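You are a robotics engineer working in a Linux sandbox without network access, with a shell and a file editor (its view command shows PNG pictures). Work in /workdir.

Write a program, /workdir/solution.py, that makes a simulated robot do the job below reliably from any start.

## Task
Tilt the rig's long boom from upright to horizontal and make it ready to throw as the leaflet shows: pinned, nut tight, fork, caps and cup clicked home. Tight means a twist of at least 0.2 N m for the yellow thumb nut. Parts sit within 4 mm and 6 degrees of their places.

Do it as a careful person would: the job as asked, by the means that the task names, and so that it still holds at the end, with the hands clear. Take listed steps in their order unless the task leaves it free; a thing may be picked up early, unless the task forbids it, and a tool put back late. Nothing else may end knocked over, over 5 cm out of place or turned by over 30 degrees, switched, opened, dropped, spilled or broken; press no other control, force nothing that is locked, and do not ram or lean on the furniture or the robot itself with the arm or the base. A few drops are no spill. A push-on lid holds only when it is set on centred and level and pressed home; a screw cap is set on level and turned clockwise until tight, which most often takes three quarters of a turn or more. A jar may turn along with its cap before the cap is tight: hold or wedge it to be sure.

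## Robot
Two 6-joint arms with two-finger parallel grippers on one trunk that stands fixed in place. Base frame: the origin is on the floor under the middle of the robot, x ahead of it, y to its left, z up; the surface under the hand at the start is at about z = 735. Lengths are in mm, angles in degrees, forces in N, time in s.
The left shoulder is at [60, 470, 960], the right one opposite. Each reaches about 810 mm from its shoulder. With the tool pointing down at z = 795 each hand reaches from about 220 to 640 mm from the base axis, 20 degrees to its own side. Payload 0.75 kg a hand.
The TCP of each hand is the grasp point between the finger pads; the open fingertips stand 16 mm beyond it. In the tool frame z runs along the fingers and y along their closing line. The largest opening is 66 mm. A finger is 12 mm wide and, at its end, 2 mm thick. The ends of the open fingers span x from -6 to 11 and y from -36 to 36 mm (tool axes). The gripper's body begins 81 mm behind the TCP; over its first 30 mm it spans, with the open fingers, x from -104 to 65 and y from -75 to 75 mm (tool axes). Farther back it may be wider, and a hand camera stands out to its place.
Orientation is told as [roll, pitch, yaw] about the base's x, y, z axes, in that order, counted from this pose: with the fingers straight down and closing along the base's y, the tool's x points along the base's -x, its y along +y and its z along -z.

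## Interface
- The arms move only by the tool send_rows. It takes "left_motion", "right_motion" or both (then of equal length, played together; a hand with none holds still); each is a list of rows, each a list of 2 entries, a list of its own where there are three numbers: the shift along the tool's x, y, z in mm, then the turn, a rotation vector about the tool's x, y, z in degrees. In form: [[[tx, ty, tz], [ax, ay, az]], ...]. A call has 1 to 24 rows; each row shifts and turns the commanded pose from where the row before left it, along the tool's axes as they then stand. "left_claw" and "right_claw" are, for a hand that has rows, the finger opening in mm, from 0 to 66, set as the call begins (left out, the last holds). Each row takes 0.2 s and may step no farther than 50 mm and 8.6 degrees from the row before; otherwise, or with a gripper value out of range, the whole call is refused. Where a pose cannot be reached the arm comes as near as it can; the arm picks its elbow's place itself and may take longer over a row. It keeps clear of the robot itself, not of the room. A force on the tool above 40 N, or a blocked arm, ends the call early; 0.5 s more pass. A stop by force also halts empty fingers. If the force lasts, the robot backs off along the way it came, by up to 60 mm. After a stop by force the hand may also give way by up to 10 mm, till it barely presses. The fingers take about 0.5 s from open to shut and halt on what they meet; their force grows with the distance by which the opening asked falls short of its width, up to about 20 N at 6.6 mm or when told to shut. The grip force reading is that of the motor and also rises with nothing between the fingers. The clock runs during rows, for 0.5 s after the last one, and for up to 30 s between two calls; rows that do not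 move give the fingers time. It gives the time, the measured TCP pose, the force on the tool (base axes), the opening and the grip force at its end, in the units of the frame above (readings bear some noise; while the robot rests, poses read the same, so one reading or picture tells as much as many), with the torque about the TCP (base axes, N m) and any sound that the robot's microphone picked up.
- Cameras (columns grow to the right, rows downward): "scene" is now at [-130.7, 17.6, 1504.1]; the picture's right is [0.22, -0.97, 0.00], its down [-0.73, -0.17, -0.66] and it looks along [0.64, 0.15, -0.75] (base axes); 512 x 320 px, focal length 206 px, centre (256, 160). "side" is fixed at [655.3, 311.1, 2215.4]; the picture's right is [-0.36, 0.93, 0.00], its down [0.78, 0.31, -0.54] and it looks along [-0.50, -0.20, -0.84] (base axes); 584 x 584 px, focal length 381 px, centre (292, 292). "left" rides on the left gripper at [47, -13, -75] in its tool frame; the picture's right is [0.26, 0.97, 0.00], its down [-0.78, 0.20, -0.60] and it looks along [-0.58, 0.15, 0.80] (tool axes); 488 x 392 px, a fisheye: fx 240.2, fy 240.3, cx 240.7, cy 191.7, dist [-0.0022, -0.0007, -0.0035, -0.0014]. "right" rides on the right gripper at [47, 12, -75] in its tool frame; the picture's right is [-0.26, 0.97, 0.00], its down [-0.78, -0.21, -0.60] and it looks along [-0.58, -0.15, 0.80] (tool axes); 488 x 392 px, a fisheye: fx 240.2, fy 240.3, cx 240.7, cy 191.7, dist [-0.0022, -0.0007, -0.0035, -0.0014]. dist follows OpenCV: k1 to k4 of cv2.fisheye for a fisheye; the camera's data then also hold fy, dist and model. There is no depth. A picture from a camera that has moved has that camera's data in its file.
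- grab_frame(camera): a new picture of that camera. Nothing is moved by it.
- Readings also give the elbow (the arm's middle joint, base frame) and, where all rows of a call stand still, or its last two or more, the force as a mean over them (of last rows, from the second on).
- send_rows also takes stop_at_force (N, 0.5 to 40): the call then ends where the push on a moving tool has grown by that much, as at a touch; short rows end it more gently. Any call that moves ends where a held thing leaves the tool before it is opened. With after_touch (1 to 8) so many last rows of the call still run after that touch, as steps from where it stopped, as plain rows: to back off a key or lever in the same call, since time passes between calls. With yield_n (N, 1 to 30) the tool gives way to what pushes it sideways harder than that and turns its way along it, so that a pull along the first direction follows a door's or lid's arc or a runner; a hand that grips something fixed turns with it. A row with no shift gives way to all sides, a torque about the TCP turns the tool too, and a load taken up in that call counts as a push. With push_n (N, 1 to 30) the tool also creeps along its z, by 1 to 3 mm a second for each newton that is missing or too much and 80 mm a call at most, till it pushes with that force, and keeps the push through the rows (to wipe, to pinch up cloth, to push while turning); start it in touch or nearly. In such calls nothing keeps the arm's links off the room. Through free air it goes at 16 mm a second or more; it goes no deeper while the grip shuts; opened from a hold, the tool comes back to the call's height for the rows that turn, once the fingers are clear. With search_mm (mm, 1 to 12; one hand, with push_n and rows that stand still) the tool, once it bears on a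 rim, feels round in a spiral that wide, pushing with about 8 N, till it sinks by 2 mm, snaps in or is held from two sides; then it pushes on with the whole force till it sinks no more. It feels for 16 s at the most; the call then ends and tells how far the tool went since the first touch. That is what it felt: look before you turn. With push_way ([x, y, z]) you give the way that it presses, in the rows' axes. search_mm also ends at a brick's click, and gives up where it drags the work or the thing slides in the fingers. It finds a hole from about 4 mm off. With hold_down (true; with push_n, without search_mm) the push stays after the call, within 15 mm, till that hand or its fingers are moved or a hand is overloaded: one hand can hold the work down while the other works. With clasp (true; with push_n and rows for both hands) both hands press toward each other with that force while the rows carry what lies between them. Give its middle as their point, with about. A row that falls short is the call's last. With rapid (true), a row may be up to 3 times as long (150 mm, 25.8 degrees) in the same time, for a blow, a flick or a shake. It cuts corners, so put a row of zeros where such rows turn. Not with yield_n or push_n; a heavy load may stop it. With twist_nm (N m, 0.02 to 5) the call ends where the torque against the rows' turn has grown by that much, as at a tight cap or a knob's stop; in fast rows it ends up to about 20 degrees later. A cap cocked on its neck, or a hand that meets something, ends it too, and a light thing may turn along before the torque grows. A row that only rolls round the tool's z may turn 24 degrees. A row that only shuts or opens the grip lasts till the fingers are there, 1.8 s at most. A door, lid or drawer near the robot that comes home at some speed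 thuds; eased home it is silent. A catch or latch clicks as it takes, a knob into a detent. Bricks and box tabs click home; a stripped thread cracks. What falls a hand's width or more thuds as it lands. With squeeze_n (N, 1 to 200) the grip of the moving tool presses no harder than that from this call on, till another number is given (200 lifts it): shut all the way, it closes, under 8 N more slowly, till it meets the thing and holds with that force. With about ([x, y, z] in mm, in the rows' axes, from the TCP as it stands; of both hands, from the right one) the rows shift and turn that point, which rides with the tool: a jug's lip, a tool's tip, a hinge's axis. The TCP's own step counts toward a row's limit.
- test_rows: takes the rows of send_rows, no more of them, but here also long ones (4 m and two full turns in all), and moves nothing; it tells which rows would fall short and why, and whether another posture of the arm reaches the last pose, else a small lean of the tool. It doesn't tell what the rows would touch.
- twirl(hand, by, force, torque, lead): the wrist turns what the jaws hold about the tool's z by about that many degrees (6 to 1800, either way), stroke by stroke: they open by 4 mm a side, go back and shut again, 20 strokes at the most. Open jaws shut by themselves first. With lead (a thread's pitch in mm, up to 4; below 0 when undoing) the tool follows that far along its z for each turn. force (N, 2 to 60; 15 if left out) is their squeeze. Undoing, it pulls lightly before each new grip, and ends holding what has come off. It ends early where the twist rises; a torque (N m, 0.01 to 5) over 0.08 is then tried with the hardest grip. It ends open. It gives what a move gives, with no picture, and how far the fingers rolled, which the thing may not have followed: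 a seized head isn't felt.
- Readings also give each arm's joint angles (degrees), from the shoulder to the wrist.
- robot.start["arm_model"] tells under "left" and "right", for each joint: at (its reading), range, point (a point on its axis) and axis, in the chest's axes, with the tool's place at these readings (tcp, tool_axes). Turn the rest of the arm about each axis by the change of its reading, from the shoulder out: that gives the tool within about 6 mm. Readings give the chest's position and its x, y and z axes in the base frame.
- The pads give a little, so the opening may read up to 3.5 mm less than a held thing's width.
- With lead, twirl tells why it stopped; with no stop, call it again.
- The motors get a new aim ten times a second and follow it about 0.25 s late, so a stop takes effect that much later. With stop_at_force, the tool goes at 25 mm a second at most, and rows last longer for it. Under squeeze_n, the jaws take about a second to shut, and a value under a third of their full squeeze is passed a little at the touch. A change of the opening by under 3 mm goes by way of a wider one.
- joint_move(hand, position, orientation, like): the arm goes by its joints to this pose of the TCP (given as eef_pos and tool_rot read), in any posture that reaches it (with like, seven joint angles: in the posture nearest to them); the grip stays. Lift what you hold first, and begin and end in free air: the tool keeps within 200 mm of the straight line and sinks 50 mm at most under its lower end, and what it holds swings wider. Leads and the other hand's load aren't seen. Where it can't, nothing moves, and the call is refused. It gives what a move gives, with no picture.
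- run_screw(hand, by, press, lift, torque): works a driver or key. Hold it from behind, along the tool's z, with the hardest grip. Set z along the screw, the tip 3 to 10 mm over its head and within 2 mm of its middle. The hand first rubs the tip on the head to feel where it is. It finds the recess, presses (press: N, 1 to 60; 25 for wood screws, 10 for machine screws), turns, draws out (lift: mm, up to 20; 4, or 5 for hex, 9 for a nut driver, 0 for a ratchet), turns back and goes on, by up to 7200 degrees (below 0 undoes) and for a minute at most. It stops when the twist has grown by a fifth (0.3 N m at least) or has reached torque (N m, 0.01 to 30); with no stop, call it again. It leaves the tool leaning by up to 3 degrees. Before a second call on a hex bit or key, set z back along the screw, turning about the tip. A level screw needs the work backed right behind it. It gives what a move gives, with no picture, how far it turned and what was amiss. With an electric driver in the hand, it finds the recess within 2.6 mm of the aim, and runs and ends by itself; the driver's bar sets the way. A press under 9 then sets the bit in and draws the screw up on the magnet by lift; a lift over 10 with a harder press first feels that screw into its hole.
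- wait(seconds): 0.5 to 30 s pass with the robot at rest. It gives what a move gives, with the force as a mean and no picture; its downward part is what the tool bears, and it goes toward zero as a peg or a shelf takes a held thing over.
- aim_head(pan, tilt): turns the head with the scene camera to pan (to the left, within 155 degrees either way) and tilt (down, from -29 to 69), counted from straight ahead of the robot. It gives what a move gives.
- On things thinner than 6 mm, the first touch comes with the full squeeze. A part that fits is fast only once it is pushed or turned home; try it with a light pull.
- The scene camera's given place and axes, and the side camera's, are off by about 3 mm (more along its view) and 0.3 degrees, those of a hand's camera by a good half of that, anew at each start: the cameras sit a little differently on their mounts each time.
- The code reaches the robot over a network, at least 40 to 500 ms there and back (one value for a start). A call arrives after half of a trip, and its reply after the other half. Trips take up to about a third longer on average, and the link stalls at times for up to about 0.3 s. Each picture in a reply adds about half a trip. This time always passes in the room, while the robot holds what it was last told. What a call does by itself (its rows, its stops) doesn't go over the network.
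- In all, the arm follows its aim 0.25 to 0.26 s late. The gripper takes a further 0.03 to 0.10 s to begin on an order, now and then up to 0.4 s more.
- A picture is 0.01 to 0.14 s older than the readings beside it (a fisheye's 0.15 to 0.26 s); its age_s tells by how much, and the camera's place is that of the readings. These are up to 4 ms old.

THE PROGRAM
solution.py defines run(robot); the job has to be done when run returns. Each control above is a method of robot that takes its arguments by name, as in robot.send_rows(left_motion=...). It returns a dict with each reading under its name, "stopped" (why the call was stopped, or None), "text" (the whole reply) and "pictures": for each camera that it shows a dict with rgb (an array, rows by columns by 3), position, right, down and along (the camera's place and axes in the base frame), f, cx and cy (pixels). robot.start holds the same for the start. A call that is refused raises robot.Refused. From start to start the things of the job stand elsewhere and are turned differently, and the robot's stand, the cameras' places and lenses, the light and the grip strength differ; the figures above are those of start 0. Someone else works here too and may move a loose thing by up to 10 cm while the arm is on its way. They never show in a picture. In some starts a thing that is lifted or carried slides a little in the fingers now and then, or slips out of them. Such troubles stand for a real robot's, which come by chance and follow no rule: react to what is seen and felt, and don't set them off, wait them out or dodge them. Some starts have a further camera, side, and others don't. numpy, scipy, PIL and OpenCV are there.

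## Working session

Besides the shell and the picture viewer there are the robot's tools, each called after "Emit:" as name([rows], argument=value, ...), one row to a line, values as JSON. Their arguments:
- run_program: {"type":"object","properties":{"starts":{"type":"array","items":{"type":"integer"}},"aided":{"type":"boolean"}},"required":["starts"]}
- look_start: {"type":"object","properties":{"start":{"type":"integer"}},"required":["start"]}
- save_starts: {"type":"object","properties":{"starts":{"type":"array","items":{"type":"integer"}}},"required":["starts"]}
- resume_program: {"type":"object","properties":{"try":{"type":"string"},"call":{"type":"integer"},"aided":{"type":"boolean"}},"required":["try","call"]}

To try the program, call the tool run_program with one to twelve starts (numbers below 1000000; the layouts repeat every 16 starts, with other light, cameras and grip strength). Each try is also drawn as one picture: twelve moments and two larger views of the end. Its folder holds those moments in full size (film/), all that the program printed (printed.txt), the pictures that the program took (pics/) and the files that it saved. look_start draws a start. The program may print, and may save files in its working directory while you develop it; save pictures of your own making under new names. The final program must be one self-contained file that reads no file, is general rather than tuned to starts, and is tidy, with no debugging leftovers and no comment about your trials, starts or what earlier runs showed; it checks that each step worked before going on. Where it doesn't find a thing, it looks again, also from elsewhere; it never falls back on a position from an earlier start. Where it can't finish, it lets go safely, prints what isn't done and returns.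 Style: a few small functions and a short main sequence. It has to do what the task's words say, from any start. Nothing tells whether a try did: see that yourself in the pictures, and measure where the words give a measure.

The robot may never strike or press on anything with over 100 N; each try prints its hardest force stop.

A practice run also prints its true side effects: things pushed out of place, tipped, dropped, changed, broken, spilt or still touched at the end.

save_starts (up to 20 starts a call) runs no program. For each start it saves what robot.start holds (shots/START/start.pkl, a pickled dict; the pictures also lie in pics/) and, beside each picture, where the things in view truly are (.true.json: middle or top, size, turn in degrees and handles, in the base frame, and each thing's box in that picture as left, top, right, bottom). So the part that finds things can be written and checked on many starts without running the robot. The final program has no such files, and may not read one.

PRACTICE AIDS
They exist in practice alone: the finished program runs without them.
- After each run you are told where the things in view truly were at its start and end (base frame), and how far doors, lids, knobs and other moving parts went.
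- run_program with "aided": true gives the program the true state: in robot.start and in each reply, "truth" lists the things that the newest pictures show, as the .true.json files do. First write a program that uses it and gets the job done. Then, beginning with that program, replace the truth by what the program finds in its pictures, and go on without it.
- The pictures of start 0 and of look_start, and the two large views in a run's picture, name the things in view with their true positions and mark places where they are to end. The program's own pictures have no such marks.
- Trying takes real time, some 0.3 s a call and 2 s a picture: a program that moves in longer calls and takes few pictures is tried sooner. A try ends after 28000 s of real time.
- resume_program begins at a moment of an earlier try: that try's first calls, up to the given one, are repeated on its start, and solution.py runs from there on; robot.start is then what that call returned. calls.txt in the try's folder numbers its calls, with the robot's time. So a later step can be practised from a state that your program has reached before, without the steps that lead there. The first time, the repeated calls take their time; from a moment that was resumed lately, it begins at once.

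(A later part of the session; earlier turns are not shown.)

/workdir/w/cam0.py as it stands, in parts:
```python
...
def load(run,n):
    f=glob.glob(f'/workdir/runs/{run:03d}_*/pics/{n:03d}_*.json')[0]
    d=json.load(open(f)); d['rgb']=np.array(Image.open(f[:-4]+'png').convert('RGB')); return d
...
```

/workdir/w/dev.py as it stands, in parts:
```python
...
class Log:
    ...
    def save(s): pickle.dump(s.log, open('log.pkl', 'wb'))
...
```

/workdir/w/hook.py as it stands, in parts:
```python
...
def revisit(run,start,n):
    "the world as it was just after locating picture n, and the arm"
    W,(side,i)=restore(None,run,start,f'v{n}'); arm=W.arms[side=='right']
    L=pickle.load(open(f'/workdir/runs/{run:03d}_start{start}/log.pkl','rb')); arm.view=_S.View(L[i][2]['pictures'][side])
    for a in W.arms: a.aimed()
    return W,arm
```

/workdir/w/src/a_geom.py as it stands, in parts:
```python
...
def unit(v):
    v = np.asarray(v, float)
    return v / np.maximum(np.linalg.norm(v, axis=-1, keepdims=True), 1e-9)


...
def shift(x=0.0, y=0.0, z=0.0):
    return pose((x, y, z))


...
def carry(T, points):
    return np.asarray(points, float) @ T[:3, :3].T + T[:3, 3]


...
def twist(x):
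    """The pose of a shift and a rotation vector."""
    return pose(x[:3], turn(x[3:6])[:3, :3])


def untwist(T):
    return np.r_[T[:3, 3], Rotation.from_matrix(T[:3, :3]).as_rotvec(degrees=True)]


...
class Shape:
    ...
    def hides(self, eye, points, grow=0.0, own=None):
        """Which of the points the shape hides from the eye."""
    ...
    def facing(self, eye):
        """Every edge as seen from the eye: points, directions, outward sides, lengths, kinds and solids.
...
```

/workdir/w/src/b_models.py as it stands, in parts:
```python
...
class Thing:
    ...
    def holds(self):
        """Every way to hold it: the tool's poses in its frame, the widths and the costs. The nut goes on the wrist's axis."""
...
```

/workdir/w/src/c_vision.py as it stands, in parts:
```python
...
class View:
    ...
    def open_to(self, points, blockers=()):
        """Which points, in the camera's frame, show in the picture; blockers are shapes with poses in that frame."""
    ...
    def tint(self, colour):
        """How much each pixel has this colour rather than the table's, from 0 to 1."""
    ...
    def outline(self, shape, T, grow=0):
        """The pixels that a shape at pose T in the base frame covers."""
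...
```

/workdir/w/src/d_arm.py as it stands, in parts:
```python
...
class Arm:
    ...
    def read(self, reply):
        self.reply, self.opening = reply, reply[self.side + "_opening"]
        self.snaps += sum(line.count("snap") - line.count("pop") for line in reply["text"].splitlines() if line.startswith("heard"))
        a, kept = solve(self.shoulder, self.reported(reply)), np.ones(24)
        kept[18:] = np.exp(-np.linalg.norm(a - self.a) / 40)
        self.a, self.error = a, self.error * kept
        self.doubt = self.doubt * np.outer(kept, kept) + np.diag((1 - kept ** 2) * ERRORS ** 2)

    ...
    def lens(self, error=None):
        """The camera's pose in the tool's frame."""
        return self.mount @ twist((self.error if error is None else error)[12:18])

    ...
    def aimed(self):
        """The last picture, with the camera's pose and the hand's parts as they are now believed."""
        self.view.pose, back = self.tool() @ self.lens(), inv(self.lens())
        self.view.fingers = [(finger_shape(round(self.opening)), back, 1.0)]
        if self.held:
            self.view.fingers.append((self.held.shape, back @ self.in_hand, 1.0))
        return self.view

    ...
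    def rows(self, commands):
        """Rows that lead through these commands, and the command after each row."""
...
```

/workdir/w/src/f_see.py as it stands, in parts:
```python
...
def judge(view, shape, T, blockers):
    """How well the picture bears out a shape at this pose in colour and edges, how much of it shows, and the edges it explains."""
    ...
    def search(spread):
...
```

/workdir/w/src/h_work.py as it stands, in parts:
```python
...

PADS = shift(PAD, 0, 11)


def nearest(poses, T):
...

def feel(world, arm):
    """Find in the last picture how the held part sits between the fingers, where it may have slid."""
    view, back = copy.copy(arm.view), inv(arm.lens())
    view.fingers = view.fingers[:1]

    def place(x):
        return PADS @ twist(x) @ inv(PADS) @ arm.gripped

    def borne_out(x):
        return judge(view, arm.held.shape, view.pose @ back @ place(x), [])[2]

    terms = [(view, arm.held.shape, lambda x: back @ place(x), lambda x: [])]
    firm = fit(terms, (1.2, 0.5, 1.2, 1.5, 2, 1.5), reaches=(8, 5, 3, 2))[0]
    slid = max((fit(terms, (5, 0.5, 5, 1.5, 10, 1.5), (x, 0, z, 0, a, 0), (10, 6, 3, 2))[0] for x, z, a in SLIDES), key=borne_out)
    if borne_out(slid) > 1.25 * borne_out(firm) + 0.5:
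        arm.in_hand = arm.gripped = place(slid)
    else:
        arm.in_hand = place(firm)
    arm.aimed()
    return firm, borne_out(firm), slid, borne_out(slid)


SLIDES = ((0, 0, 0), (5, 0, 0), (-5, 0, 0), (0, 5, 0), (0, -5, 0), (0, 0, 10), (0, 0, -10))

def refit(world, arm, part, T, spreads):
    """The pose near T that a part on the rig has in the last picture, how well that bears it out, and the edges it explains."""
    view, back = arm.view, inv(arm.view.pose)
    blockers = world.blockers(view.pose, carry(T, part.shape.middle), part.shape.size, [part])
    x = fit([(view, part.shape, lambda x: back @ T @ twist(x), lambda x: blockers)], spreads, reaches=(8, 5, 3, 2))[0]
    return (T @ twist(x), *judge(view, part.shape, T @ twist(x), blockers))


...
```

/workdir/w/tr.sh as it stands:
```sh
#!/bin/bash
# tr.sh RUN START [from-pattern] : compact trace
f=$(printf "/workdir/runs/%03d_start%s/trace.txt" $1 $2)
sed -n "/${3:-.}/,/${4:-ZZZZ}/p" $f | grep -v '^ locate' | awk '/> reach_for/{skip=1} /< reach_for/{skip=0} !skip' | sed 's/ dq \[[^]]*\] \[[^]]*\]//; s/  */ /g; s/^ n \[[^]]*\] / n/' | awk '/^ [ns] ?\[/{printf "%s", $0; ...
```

View /tmp/m.png

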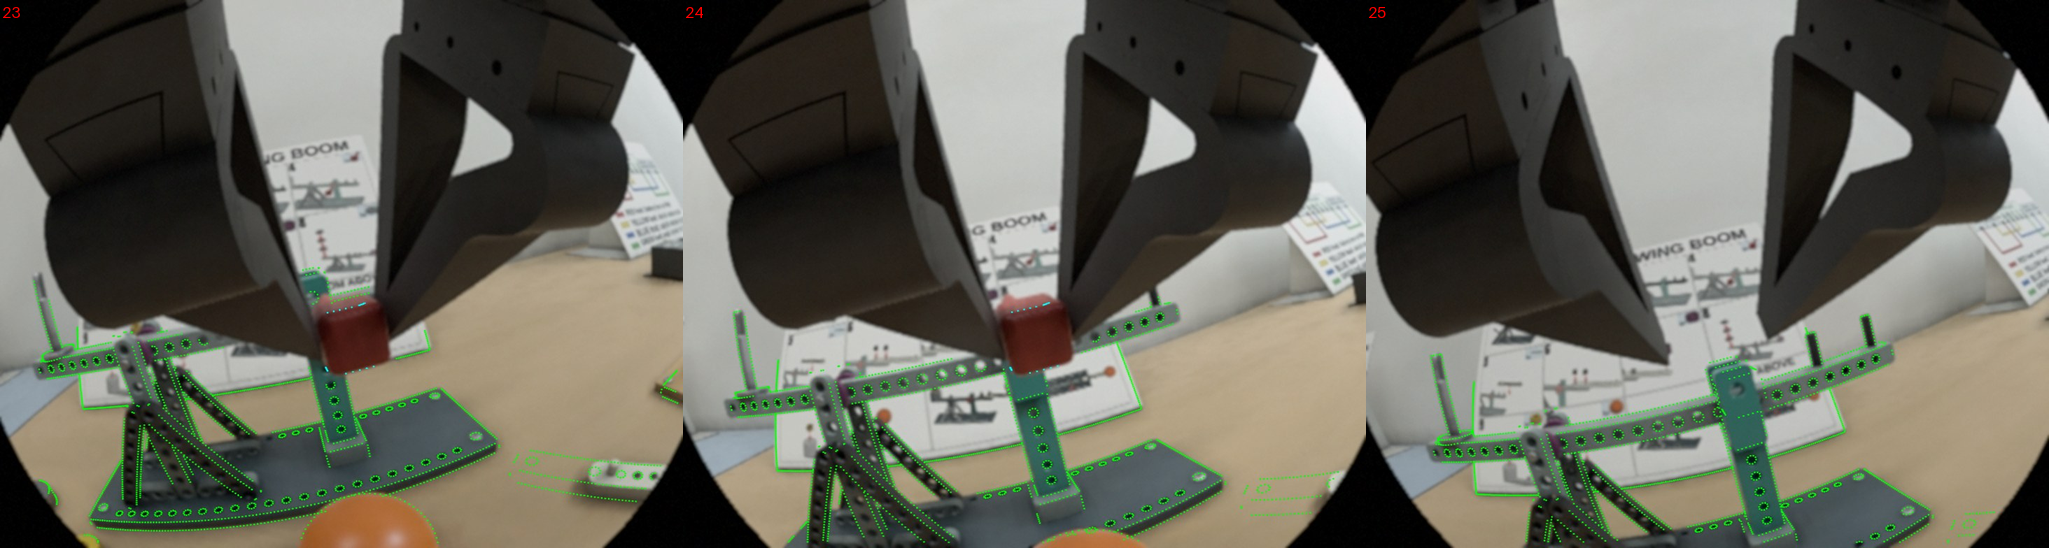

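View /workdir/runs/018_start0/o024.jpg

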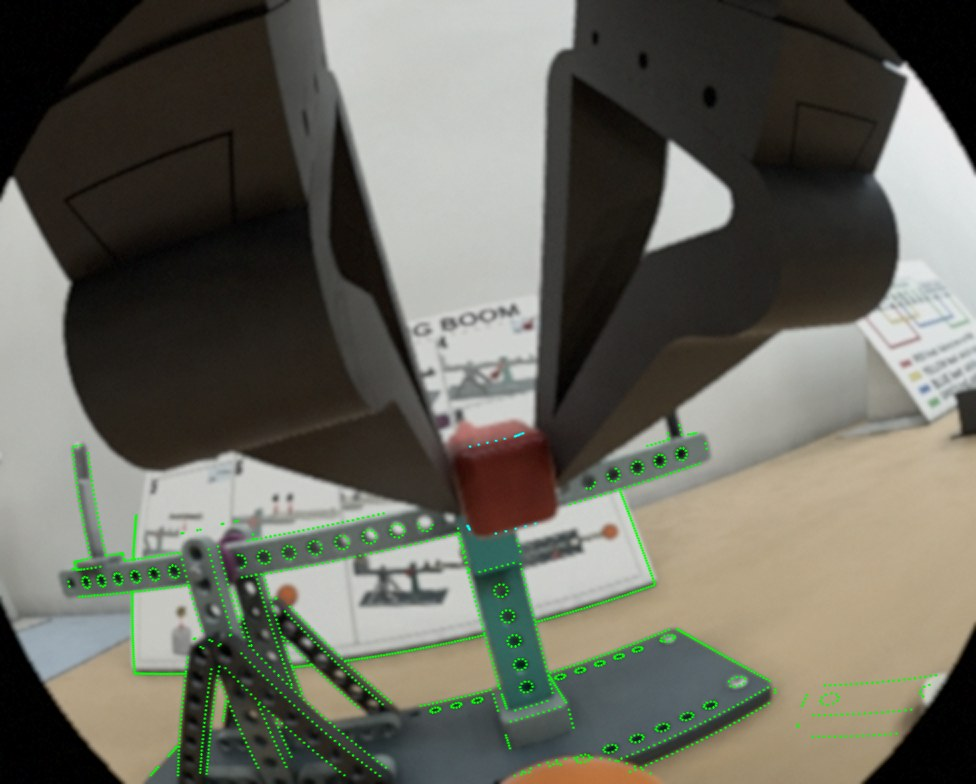

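```bash
cd /workdir; for r in "15 0" "16 0" "16 2" "17 0" "17 2"; do echo "== $r"; w/tr.sh $r '##### pin' '##### ext' | grep -v '^ mv\|^look\|^ s' | cut -c1-330 | head -16; done
```

```text
== 15 0
##### pin
plan pin 0.7 right [ -8. 0. -10. 0. 15. 0.] 0s
< reach_for None 31s
 feel 16 0.78 50 [-0.2 -0. 0.4 -0.1 -1. 0.1]
 feel 17 0.79 50 [-0.5 -0.1 0.9 -0. -0. 0.2]
 glide 41.5 [49.5 -1.4 0.4] rot [-0.3 -0.8 -0. ]
 n[47.7 -0.5 0.4] n[45.4 1.1 0.5] n[43.3 0.2 0.6] n[41.4 -0.4 -0.4] n[41.3 -0.4 -0.4] n[41.2 -0.4 -0.4] n[41.1 -0.5 -0.3] n[41.9 1.3 2.1] n[40.5 -0. -2.3] n[40. -0.7 -0.8] n[39.3 -0.6 -0.6] n[39.3 -0.8 -0.4] n[39.2 -0.9 -0.3] n[34.8 -0.1 1.5] n[35. 0.5 0.8]
 glide -> True
< enter True 23s
< press False 8s
 refit pin [ 0.2 -1. -0.1 -1.1 1.5 0.8] 0.88 36
== checkpoint p1 call 128
##### extension
== 16 0
##### pin
pick pin right [ 0. 0. 12. 0. 165. 0.] [ 12. 38. 97. 17. 34. -38.]
== 16 2
##### pin
pick pin left [ -6. 0. 11. 0. 135. 0.] [-48. 66. 50. -49. 51. 92.]
== 17 0
##### pin
pick pin right [ 0. 0. 12. 0. 165. 0.] [ 12. 38. 97. 17. 34. -38.]
< reach_for None 24s
 feel 20 [-0.4 -0.1 1.8 0. -1. -0.5] 14.2 [-1. -0.2 3.2 0.3 -1.9 -0.5] 15.4
 feel 21 [-0.2 -0.1 1.5 0.2 -1.2 -0.6] 12.4 [-0.9 -0.1 3.1 0.4 -2.2 -0.4] 14.1
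 glide 41.5 [47.2 1.8 1.2] rot [-0.1 0.3 0.4]
 n[47.2 0.6 0.8] n[44.9 0.7 0.2] n[43.1 0.4 -0.2] n[41.3 -0.5 -0. ] n[40.5 0. -0.1] n[38.4 0.9 -0. ] n[36.9 0.1 0.6] n[36.4 -0.2 0.5]
 glide -> True
 glide 1.5 [36.4 -0. 0. ] rot [-0.5 0.4 0.3]
 n[33.4 0.2 0.1] n[27.8 -0. 0.4] n[23.7 0.1 0.9] n[19.3 0. 0.8] n[17. 0.4 0.4] n[13.3 0.3 0.8] n[10.8 0.4 0.7] n[9.1 0.2 1.3] n[ 8.9 -0.2 1.9]
 glide -> False
< enter 8.880420942959054 26s
 feel 22 [ 0.8 -0.1 0.5 0.4 -1.4 -0.7] 13.0 [ 0.6 -0.1 0.9 0.5 -1.7 -0.7] 13.0
 feel 23 [-0.3 0. 1.8 0. -1.6 -0.2] 11.9 [-1. -0.1 3.3 0.3 -2.6 -0.3] 13.6
 glide 41.5 [49. 1.6 1. ] rot [ 0.5 -0. -0.7]
 n[45.7 0. 0.5] n[43. 0.6 1. ] n[42.7 0.6 0.2] n[42.1 -0.4 -0.6] n[41.5 0.3 0.8] n[40.7 -0.4 -0.5] n[41. 1. 1.4] n[39.5 -0.3 -0.5] n[38.3 1. 3.6] n[37.9 0.4 2.4] n[38. 1. 1.5] n[37.6 0.3 0.5] n[37.5 -0.5 0.7] n[37.4 -0.4 0.7] n[34.5 -0.1 1.2]
== 17 2
##### pin
pick pin left [ -6. 0. 11. 0. 135. 0.] [-48. 66. 50. -49. 51. 92.]
< reach_for None 21s
 feel 18 [-0.8 -0. 1.8 -0. 0.4 0.2] 7.3 [-1.6 0. 3.4 -0.3 0.1 0.3] 9.0
 feel 19 [-0.7 0. 1.7 -0.1 0.2 0.1] 8.1 [-1.5 0.1 3.2 -0.5 -0.1 0.2] 9.2
 glide 41.5 [50.5 -0.3 -0.3] rot [0.1 0. 0.6]
 n[48.7 0.2 0.2] n[45.2 -0.2 -0. ] n[44.1 -1.4 1.8] n[42.5 -0.5 -0.1] n[42.5 0. 1.1] n[42.2 0.1 1.1] n[41.8 0.7 0.1] n[40.6 0. 0.2] n[39.8 -1.3 0.9] n[38.8 -2.2 1.1] n[37.8 -0.5 1. ] n[37.9 -0.4 1.1] n[37.9 -0.3 0.9] n[37.6 0.5 1. ] n[37.3 0.4 1.3] n[35.2 -0.1 1.8] n[34.8 0.1 1.7] n[35.1 0. 1.7] n[35.2 -0.1 1.7]
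 glide -> True
 glide 1.5 [35.2 -0. 0. ] rot [ 0.4 -0.6 0.5]
 n[34.2 0.5 0. ] n[30. 0.4 0.1] n[26.1 0.5 0.1] n[21.4 0.3 0.2] n[17.9 0.2 0.3] n[14.3 0.4 0.3] n[9.8 0.3 0.2] n[5.5 0.6 0.2] n[3.2 0.3 0.2] n[2.7 0.1 0.2] n[2.3 0.1 0.2] n[0.9 0.2 0.2]
 glide -> True
< enter 0.8593407076133676 49s
< press None 0s
 refit pin [-0.8 -0.5 -3. -0.1 -0.5 -0.1] 1.07 0.49 12
 refit pin [-0.2 -0.9 -2.7 -0.3 0. -0.2] 0.07 0.57 0
 refit pin [ 0. -0.4 1.6 0.1 -1.1 -0.3] 0.00 1.00 -0
```

```bash
cd /workdir/w; cat ov.py; sed -n '/##### pin/,/feel 24/p' ../runs/018_start0/trace.txt | cut -c1-200; cat > /tmp/a.py <<'E'
from hook import *
import h_work as S
from PIL import Image
ims=[]
for n in (21,22,23,24):
    im=np.array(Image.open(f'/workdir/runs/018_start0/o{n:03d}.jpg')); ims.append(cv2.resize(im[330:630,350:650],None,fx=1.6,fy=1.6,interpolation=cv2.INTER_CUBIC))
Image.fromarray(np.hstack(ims)).save('/tmp/m.png')
E
python - < /tmp/a.py
```

```text
import sys,glob
from PIL import Image, ImageDraw
run=glob.glob(f'/workdir/runs/{int(sys.argv[1]):03d}_start{sys.argv[2]}')[0]; cols=int(sys.argv[3]); sc=float(sys.argv[4])
ims=[]
for n in sys.argv[5:]:
    crop=None
    if ':' in n: n,c=n.split(':'); crop=tuple(map(int,c.split(',')))
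    for k in (range(int(n.split('-')[0]),int(n.split('-')[1])+1) if '-' in n else [int(n)]):
        try: im=Image.open(f'{run}/o{k:03d}.jpg')
        except Exception: continue
        if crop: im=im.crop(crop)
        im=im.resize((int(im.width*sc),int(im.height*sc)),Image.LANCZOS); ImageDraw.Draw(im).text((2,2),str(k),fill=(255,0,0),font_size=16); ims.append(im)
w=max(i.width for i in ims);h=max(i.height for i in ims)
M=Image.new('RGB',(w*cols,h*((len(ims)+cols-1)//cols)))
for k,i in enumerate(ims): M.paste(i,((k%cols)*w,(k//cols)*h))
M.save('/tmp/m.png')
##### pin
pick pin right [ -6.   0.  11.   0. 135.   0.] [   4.   37.  116.  113.   29. -139.]
> reach_for
   mv [-238.2  467.5  130.2] miss [ 2.2 -4.4 -0.6] dq [-1.11  0.16 -0.01 -0.13 -0.32 -0.79] [ 1 -1  1  1  1 -1] F [5.2, 1.3, 2.2] o 33.7
   mv [ 229.3  141.2 -219.7] miss [-4.4 -0.8 -0.4] dq [-0.06 -0.43  0.78 -0.2  -0.1   0.19] [ 1  1 -1  1 -1 -1] F [-5.2, 0.0, 3.0] o 37.6
 locate 0 [0. 0. 0. 0. 0. 0.] tilt -0.12
look right 21 4.5s [   1.   29.  122.  107.   30. -135.] pin* 0.49:1
   mv [ 10.3  10.4 -20.2] miss [-2.6  0.2 -0. ] dq [ 0.09 -0.29  0.43 -0.2  -0.19  0.37] [ 1  1 -1  1 -1 -1] F [-6.1, -1.9, 4.8] o 37.6
 locate 0 [0. 0. 0. 0. 0. 0.] tilt -0.12
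look right 22 2.9s [   2.   34.  118.  109.   30. -137.] pin* 0.36:2
   mv [  4.2   7.5 -10. ] miss [ 0.3 -0.  -1.1] dq [-0.06  0.22 -0.21 -0.36  0.05  0.58] [ 1  1 -1  1 -1 -1] F [-5.9, -0.7, 3.9] o 37.6
  glide 0 [ 4.5  3.7 -6.7] rot [-0.1  0.1  0.3]
    n [ 1.4  1.  -2.5] [ 2.9  2.9 -4.1] 5
    n [ 1.6  1.4 -2.1] [ 1.   1.5 -2.5] 3
    n [ 0.5  0.9 -1.6] [ 1.   0.5 -0.1] 4
    n [ 1.2  0.8 -0.7] [ 0.3 -0.2  0.3] 4
  glide -> True
< reach_for None 26s
> grip
< grip None 2s
   mv [-0. -0. 30.] miss [-2.5 -1.5 -1.9] dq [-0.24  0.06  0.39 -0.08  0.26 -0.37] [ 1 -1  1 -1 -1  1] F [5.3, -0.4, -5.8] o 17.0
   mv [-109.3  312.9   70.5] miss [-0.5  5.  -1.8] dq [ 0.26  0.67 -0.85 -0.03 -0.13 -0.38] [-1  1 -1 -1 -1  1] F [-5.3, -7.9, 2.1] o 17.0
> line_up
 locate 421 [ 0.4 -0.2 -0.2 -0.1 -0.1 -0.1] tilt -0.05
look right  3.1s [ 63.  39.  82. -53.  52. 102.] 
 feel 23 [-0.   0.2  0.1 -0.2  2.2  0.3] 4.8 [-1.2 -0.1  6.7 -0.1 15.4  0. ] -3.0
   mv [-11.6   4.5  -1.2] miss [0.6 0.8 2.5] dq [ 0.   -0.05 -0.49  0.47  0.31 -0.42] [ 1  1  1 -1  1  1] F [1.9, 1.7, 1.6] o 17.0
   mv [12.5  0.9  2.5] miss [-2.   0.3 -0.1] dq [ 0.18 -0.14  0.15  0.29  0.   -0.72] [-1  1 -1  1 -1 -1] F [-4.3, -7.3, 2.0] o 17.0
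 locate 382 [ 0.1 -0.3 -0.4 -0.2  0.   0.1] tilt -0.00
look right  5.2s [ 66.  43.  85. -75.  56. 123.] 
 feel 24 [-0.1 -0.4  0.1  0.2 -0.1  0.3] 7.4 [-0.4 -0.3  0.8  0.2 -0.6  0.2] 7.5
```

View /tmp/m.png

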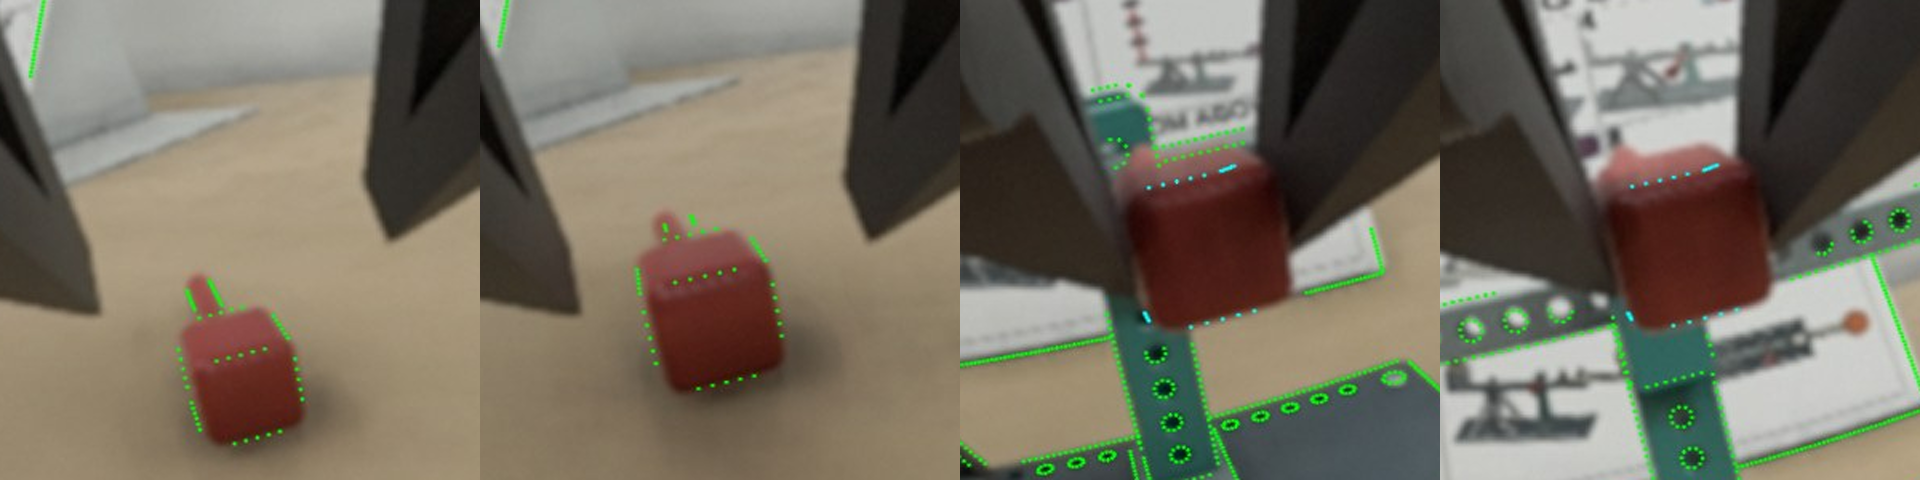

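```bash
cd /workdir/w; cat > /tmp/a.py <<'E'
from hook import *
import h_work as S
for n in (23,24,25):
    W,arm=revisit(18,0,n)
    p=W.parts[1]
    if arm.held: print(S.untwist(S.inv(arm.in_hand)),S.untwist(S.inv(arm.gripped)),S.untwist(p.holds[0][arm.hold]), (S.inv(arm.in_hand)@arm.lens())[:3,3])
W,arm=revisit(18,0,23)
v=arm.view; v.fingers=v.fingers[:1]; T=S.inv(arm.lens())@arm.gripped
eye=S.inv(T)[:3,3]; rows=p.shape.facing(eye); rows=rows[rows[:,10]>=0]
h=p.shape.hides(eye, rows[:, :3] + 0.5 * S.unit(eye - rows[:, :3]), 0.25, rows[:, 11].astype(int))
o=v.open_to(S.carry(T,rows[:,:3]))
print(np.c_[rows[:,:3],rows[:,10],h,o][:75:2])
E
python - < /tmp/a.py
```

```text
[ -5.1   0.   10.9   0.  134.9   0. ] [ -5.1   0.   10.9   0.  134.9   0. ] [ -6.2   0.   11.1   0.  135.    0. ] [-88.9  12.2  28.7]
[-14.1   0.1  11.5  -0.  119.5  -0.1] [-14.1   0.1  11.5  -0.  119.5  -0.1] [ -6.2   0.   11.1   0.  135.    0. ] [-99.7  12.4   6.4]
[[-5.  -8.3  7.9  1.   0.   1. ]
 [-1.  -8.3  7.9  1.   0.   1. ]
 [ 3.  -8.3  7.9  1.   0.   0. ]
 [-5.   9.  -6.5  1.   0.   1. ]
 [-1.   9.  -6.5  1.   0.   0. ]
 [ 3.   9.  -6.5  1.   0.   0. ]
 [-8.2 -4.  -8.8  1.   0.   1. ]
 [-8.2  0.  -8.8  1.   0.   1. ]
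 [-8.2  4.  -8.8  1.   0.   1. ]
 [-9.1 -2.   8.1  0.   0.   1. ]
 [-9.1  2.   8.1  0.   0.   1. ]
 [ 7.7 -4.   8.9  1.   0.   1. ]
 [ 7.7  0.   8.9  1.   0.   1. ]
 [ 7.7  4.   8.9  1.   0.   1. ]
 [-7.7 -8.9 -2.   1.   0.   0. ]
 [-7.7 -8.9  2.   1.   0.   0. ]
 [ 7.2  9.  -4.   1.   0.   0. ]
 [ 7.2  9.   0.   1.   0.   0. ]
 [ 7.2  9.   4.   1.   0.   0. ]
 [12.9 -2.5  1.3  1.   1.   1. ]
 [16.9 -2.5  1.3  1.   1.   1. ]
 [20.8 -2.5  1.3  1.   1.   1. ]
 [24.7 -2.5  1.3  1.   1.   1. ]
 [28.6 -2.5  1.3  1.   1.   1. ]
 [32.6 -2.5  1.3  1.   1.   1. ]
 [36.5 -2.5  1.3  1.   1.   1. ]
 [40.4 -2.5  1.3  1.   1.   1. ]
 [44.4 -2.5  1.3  1.   1.   1. ]
 [11.   2.7 -0.9  1.   1.   1. ]
 [14.9  2.7 -0.9  1.   1.   1. ]
 [18.8  2.7 -0.9  1.   1.   1. ]
 [22.8  2.7 -0.9  1.   1.   1. ]
 [26.7  2.7 -0.9  1.   1.   1. ]
 [30.6  2.7 -0.9  1.   1.   1. ]
 [34.5  2.7 -0.9  1.   1.   1. ]
 [38.5  2.7 -0.9  1.   1.   1. ]
 [42.4  2.7 -0.9  1.   1.   1. ]
 [46.3  2.7 -0.9  1.   1.   1. ]]
```

```bash
cd /workdir/w; cat > /tmp/a.py <<'E'
from hook import *
import glob
for r in ('016_start0','016_start2','017_start0','017_start2','018_start0'):
    fs=sorted(glob.glob(f'/workdir/runs/{r}/cp_v*.pkl'),key=lambda f:int(re.search(r'cp_v(\d+)',f).group(1)))
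    if not fs: print(r,'none'); continue
    st=pickle.load(open(fs[-1],'rb'))
    print(r,len(fs),[None if p is None else tuple(p[:3,3].round().astype(int).tolist()) for p,f,m in st['things']])
    print([(int(re.search(r'cp_v(\d+)',f).group(1)),[h for d,h in pickle.load(open(f,'rb'))['arms'] if h is not None][0]) for f in fs if any(h is not None for d,h in pickle.load(open(f,'rb'))['arms'])])
E
python - < /tmp/a.py; cat sv.py
```

```text
016_start0 none
016_start2 none
017_start0 none
017_start2 none
018_start0 35 [(512, -25, 746), (452, 66, 744), (291, -214, 735), (409, 252, 735), (386, 203, 735), (320, -12, 735), (339, 131, 735), (480, 224, 735), (321, -89, 735), (320, 210, 735), (395, -60, 761), (512, 75, 835), (512, 75, 735), (402, -303, 735), (657, 68, 735), (0, 0, 0), None, None]
[(11, 8), (15, 0), (16, 0), (23, 1), (24, 1), (30, 9), (34, 10)]
import sys; sys.path[:0]=['/workdir/w','/workdir/w/src']
from g_plan import *
from mod1 import tile, draw
import pickle,glob,time,json
np.set_printoptions(precision=1, suppress=True, linewidth=170)
def log(run,s): return pickle.load(open(f'/workdir/runs/{run:03d}_start{s}/log.pkl','rb'))
def scene(run,s): return View([r for n,k,r in log(run,s) if 'scene' in r.get('pictures',{})][-1]['pictures']['scene'])
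PIV=[(509,75),(509,75),(559,125),(459,225),(459,125),(559,175),(509,75),(509,125),(459,125),(509,175),(559,175),(509,225),(509,75),(459,75),(509,175),(509,175)]
def truth(s):
    out={}
    for f in sorted(glob.glob(f'/workdir/shots/{s%16}/pics/*.true.json')):
        for t in json.load(open(f))['things']:
            if 'centre' in t: out[t['name'],tuple(t['centre'])]=t
    return list(out.values())
NAMES={'trigger pin':'pin','boom extension':'extension','throwing ball':'ball','counterweight disc':'disc','fork post':'fork','locking cap':'cap','ball cup':'cup','yellow thumb nut':'nut'}
def true_parts(s,W):
    "truth in the world's frame"
    F=W.rig.pose@shift(-PIV[s%16][0],-PIV[s%16][1],-TABLE)
    return [(NAMES[t['name']],carry(F,t['centre']),t['yaw']) for t in truth(s) if t['name'] in NAMES]
import f_see as S
class Replay:
    "a robot that hands out the logged pictures"
    def __init__(s,L): s.start=L[0][2]; s.L=L
    def grab_frame(s,camera): return s.pic
def replay(run,st):
    "world with fixtures and the located hand views of a run"
    f=f'/tmp/rep{run}_{st}.pkl'; L=log(run,st); R=Replay(L); arms={x:Arm(R,x) for x in ('left','right')}; W=World(list(arms.values()))
    pics=[(c,p,r) for n,k,r in L if n=='grab_frame' for c,p in r['pictures'].items()]
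    try: (W.rig.pose,W.leaflet.pose,W.holder.pose,W.zone),P=pickle.load(open(f,'rb')); W.set_boom(55)
    except Exception:
        find_fixtures(W,View(pics[0][1])); P=[]
        for a in arms.values(): a.learn_mount()
        for c,p,r in pics[1:]:
            if c=='scene': continue
            a=arms[c]; R.pic=r; a.opening=r['state'][c+'_opening']; a.photo(); locate(W,a); P.append((a.view.pose,inv(a.lens()),round(a.opening)))
        pickle.dump(((W.rig.pose,W.leaflet.pose,W.holder.pose,W.zone),P),open(f,'wb'))
    V=[]
    for (c,p,r),(T,B,o) in zip([x for x in pics[1:] if x[0]!='scene'],P):
        v=View(p); v.pose=T; v.fingers=[(finger_shape(o),B,1.0)]; V.append(v)
    return W,V
def place_truth(W,st):
    "set the parts at their true poses"
    free=list(W.parts); F=untwist(W.rig.pose)[5]
    for n,c,yaw in true_parts(st,W):
        p=[q for q in free if q.name==n][0]; free.remove(p); rest=p.rests[0]; y=yaw+F
        if n=='fork': 
            y+=90
            if c[2]<760: rest=p.rests[1]
        if n=='extension': y+=90
        if n=='pin': y+=90
        p.pose=turn(Z*y)@rest; p.pose=moved(p.pose,np.r_[(c-p.middle())[:2],W.ground(c)]); p.merit=.5
def sim_world(s):
    "a world from the truth, for planning"
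    R=Replay([(0,0,pickle.load(open(f'/workdir/shots/{s}/start.pkl','rb')))]); W=World([Arm(R,x) for x in ('left','right')])
    W.rig.pose=shift(*PIV[s],TABLE); W.set_boom(55); W.holder.pose=W.rig.pose@shift(-105,-378,0)
    LF={0:(657,68,-4),1:(660,-166,8),2:(725,134,-13),3:(586,190,4),4:(612,-74,13),5:(700,-20,14),6:(630,12,10),7:(689,-1,5),10:(695,140,-12),11:(610,187,-10)}
    x,y,a=LF.get(s,(PIV[s][0]+130,PIV[s][1]-60,0)); W.leaflet.pose=shift(x,y,TABLE)@turn(Z*a)
    W.zone=ConvexHull([(PIV[s][0]-265,PIV[s][1]+300),(900,PIV[s][1]+300),(900,-750),(PIV[s][0]-265,-750)]).equations
    place_truth(W,s)
    if s==10: p=W.parts[0]; c=p.middle(); p.pose=turn(Z*-97)@p.rests[1]; p.pose=moved(p.pose,np.r_[(c-p.middle())[:2],TABLE])
    for a in W.arms: a.a=a.home
    return W
```

```bash
cd /workdir/w/src; python - <<'E'
s=open('h_work.py').read()
a=s.index('def feel('); b=s.index('def refit(')
s=s[:a]+'''def feel(arm):
    """Find in the last picture how the held part sits between the fingers, where it may have slid."""
    view, back, shape = copy.copy(arm.view), inv(arm.lens()), arm.held.shape
    view.fingers = view.fingers[:1]
    view.__dict__.pop("free", None)

    def fitted(start, spreads, reaches):
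        place = lambda x: PADS @ twist(x) @ inv(PADS) @ start
        T = place(fit([(view, shape, lambda x: back @ place(x), lambda x: [])], spreads, reaches=reaches)[0])
        covered = view.outline(shape, view.pose @ back @ T) & view.free
        return judge(view, shape, view.pose @ back @ T, [])[2], np.sum(view.tint(shape.colour)[covered] - 0.5), T

    firm = fitted(arm.gripped, (1.2, 0.5, 1.2, 1.5, 2, 1.5), (8, 5, 3, 2))
    starts = [arm.in_hand] + [PADS @ twist([x, 0, z, 0, a, 0]) @ inv(PADS) @ arm.gripped for x, z, a in SLIDES]
    slid = [fitted(start, (4, 0.5, 4, 1.5, 8, 1.5), (10, 6, 3, 2)) for start in starts]
    likelier = [one for one in slid if one[0] > 1.25 * firm[0] + 1 and one[1] > firm[1]]
    arm.in_hand = max(likelier, key=lambda one: one[0] + one[1] / 30, default=firm)[2]
    arm.aimed()
    return firm, slid


'''+s[b:]
s=s.replace('PADS = shift(PAD, 0, 11)\n','PADS = shift(PAD, 0, 11)\nSLIDES = ((5, 0, 0), (-5, 0, 0), (0, 5, 0), (0, -5, 0), (0, 0, 10), (0, 0, -10))\n').replace('feel(world, arm)','feel(arm)')
open('h_work.py','w').write(s)
E
cd ..; cat > /tmp/f.py <<'E'
from hook import *
import h_work as S,glob
def rel(arm,T,T0): 
    x=S.untwist(S.inv(S.PADS)@T@S.inv(T0)@S.PADS); return x[[0,2,4]].round(1), np.linalg.norm(S.carry(T,arm.held.nose)-S.carry(T0,arm.held.nose)).round(1)
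for run,st,n in CASES:
    W,arm=revisit(run,st,n)
    if (run,st,n)==(18,0,24): arm.gripped=revisit(18,0,23)[1].gripped
    G=arm.in_hand=arm.gripped; t=time.time()
    firm,slid=S.feel(arm); ref=arm.in_hand
    print(run,st,n,arm.held.name,'%.1fs'%(time.time()-t),'firm %.0f %.0f'%firm[:2],*rel(arm,firm[2],G),'->',*rel(arm,ref,G),'|',' '.join('%.0f/%.0f'%s[:2] for s in slid))
    out=[]
    for x,z,a in ((3,0,0),(-3,0,0),(0,3,0),(0,-3,0),(0,0,6),(0,0,-6),(2,4,12),(-2,-6,-12)):
        arm.in_hand=arm.gripped=S.PADS@S.twist([x,0,z,0,a,0])@S.inv(S.PADS)@ref; e0=rel(arm,arm.in_hand,ref)[1]
        S.feel(arm); d=rel(arm,arm.in_hand,ref); out.append('%.0f>%.1f(%.0f)'%(e0,d[1],d[0][2]))
    print('      ',' '.join(out))
E
(echo "CASES=[(18,0,n) for n in (11,15,16,23,24,30,34)]+[(18,2,13)]"; cat /tmp/f.py) | python -
```

```text
18 0 11 disc 0.4s firm 23 5042 [-0.   1.5 -1.3] 1.5 -> [-0.   1.5 -1.3] 1.5 | 23/5065 23/5063 18/5180 23/5079 23/5062 23/5063 23/5079
       3>0.0(-0) 3>0.5(-1) 3>0.6(-1) 3>0.0(-0) 1>0.0(0) 1>0.8(-1) 6>0.0(1) 7>0.4(-0)
18 0 15 fork 0.5s firm 31 1960 [-0.6  0.1  0.6] 0.9 -> [-0.6  0.1  0.6] 0.9 | 31/1961 23/1846 31/1960 31/1966 31/1960 3/1386 13/1616
       3>0.1(0) 3>0.0(0) 3>0.1(0) 3>0.1(0) 8>0.2(0) 8>0.0(-0) 20>0.1(0) 22>0.0(-0)
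18 0 16 fork 0.4s firm 30 1785 [-0.6  0.   0.5] 0.7 -> [-0.6  0.   0.5] 0.7 | 30/1778 28/1723 30/1787 30/1781 30/1787 17/1697 27/1768
       3>0.0(0) 3>0.1(-0) 3>0.1(-0) 3>0.1(0) 8>0.1(0) 8>0.2(-0) 20>0.0(-0) 22>0.0(-0)
18 0 23 pin 0.3s firm 4 527 [-0.   0.1  2.2] 2.0 -> [-0.   0.1  2.2] 2.0 | 4/550 2/513 -2/505 3/555 4/518 2/635 2/331
       3>16.4(16) 3>15.6(12) 3>15.6(13) 3>1.3(1) 5>15.6(13) 5>5.9(-6) 15>16.0(12) 16>1.5(2)
18 0 24 pin 0.3s firm 6 599 [-0.1  0.5  3.3] 3.2 -> [-0.1  0.5  3.3] 3.2 | 7/602 5/528 -2/393 6/581 7/604 7/602 6/576
       3>1.1(1) 3>0.6(0) 3>1.3(-1) 3>1.5(1) 5>1.7(2) 5>0.9(1) 15>14.5(11) 17>0.8(1)
18 0 30 nut 0.4s firm 10 1149 [ 0.4  1.  -1.4] 1.0 -> [ 0.4  1.  -1.4] 1.0 | 10/1174 11/1168 10/1173 10/1167 6/1154 11/1159 8/1161
       3>0.2(-1) 3>1.4(0) 3>1.5(-0) 3>0.8(-1) 1>1.4(2) 1>1.1(-5) 6>0.8(-2) 8>1.6(1)
18 0 34 ball 0.4s firm 23 3229 [-0.3  0.5  0.1] 0.6 -> [-0.3  0.5  0.1] 0.6 | 21/3256 21/3250 21/3227 21/3223 21/3253 21/3207 20/3278
       3>0.0(1) 3>0.0(-1) 3>0.1(-0) 3>0.1(0) 1>0.1(6) 1>0.0(-6) 4>0.2(12) 6>0.2(-12)
18 2 13 fork 0.5s firm 63 2842 [ 0.   1.5 -0.1] 1.6 -> [ 0.   1.5 -0.1] 1.6 | 64/2843 19/2690 19/2745 64/2842 38/2814 2/2726 16/2750
       3>0.2(-0) 3>0.2(-0) 3>0.3(-0) 3>2.1(-0) 5>0.3(0) 5>0.3(-0) 12>6.5(-1) 13>7.4(-3)
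```

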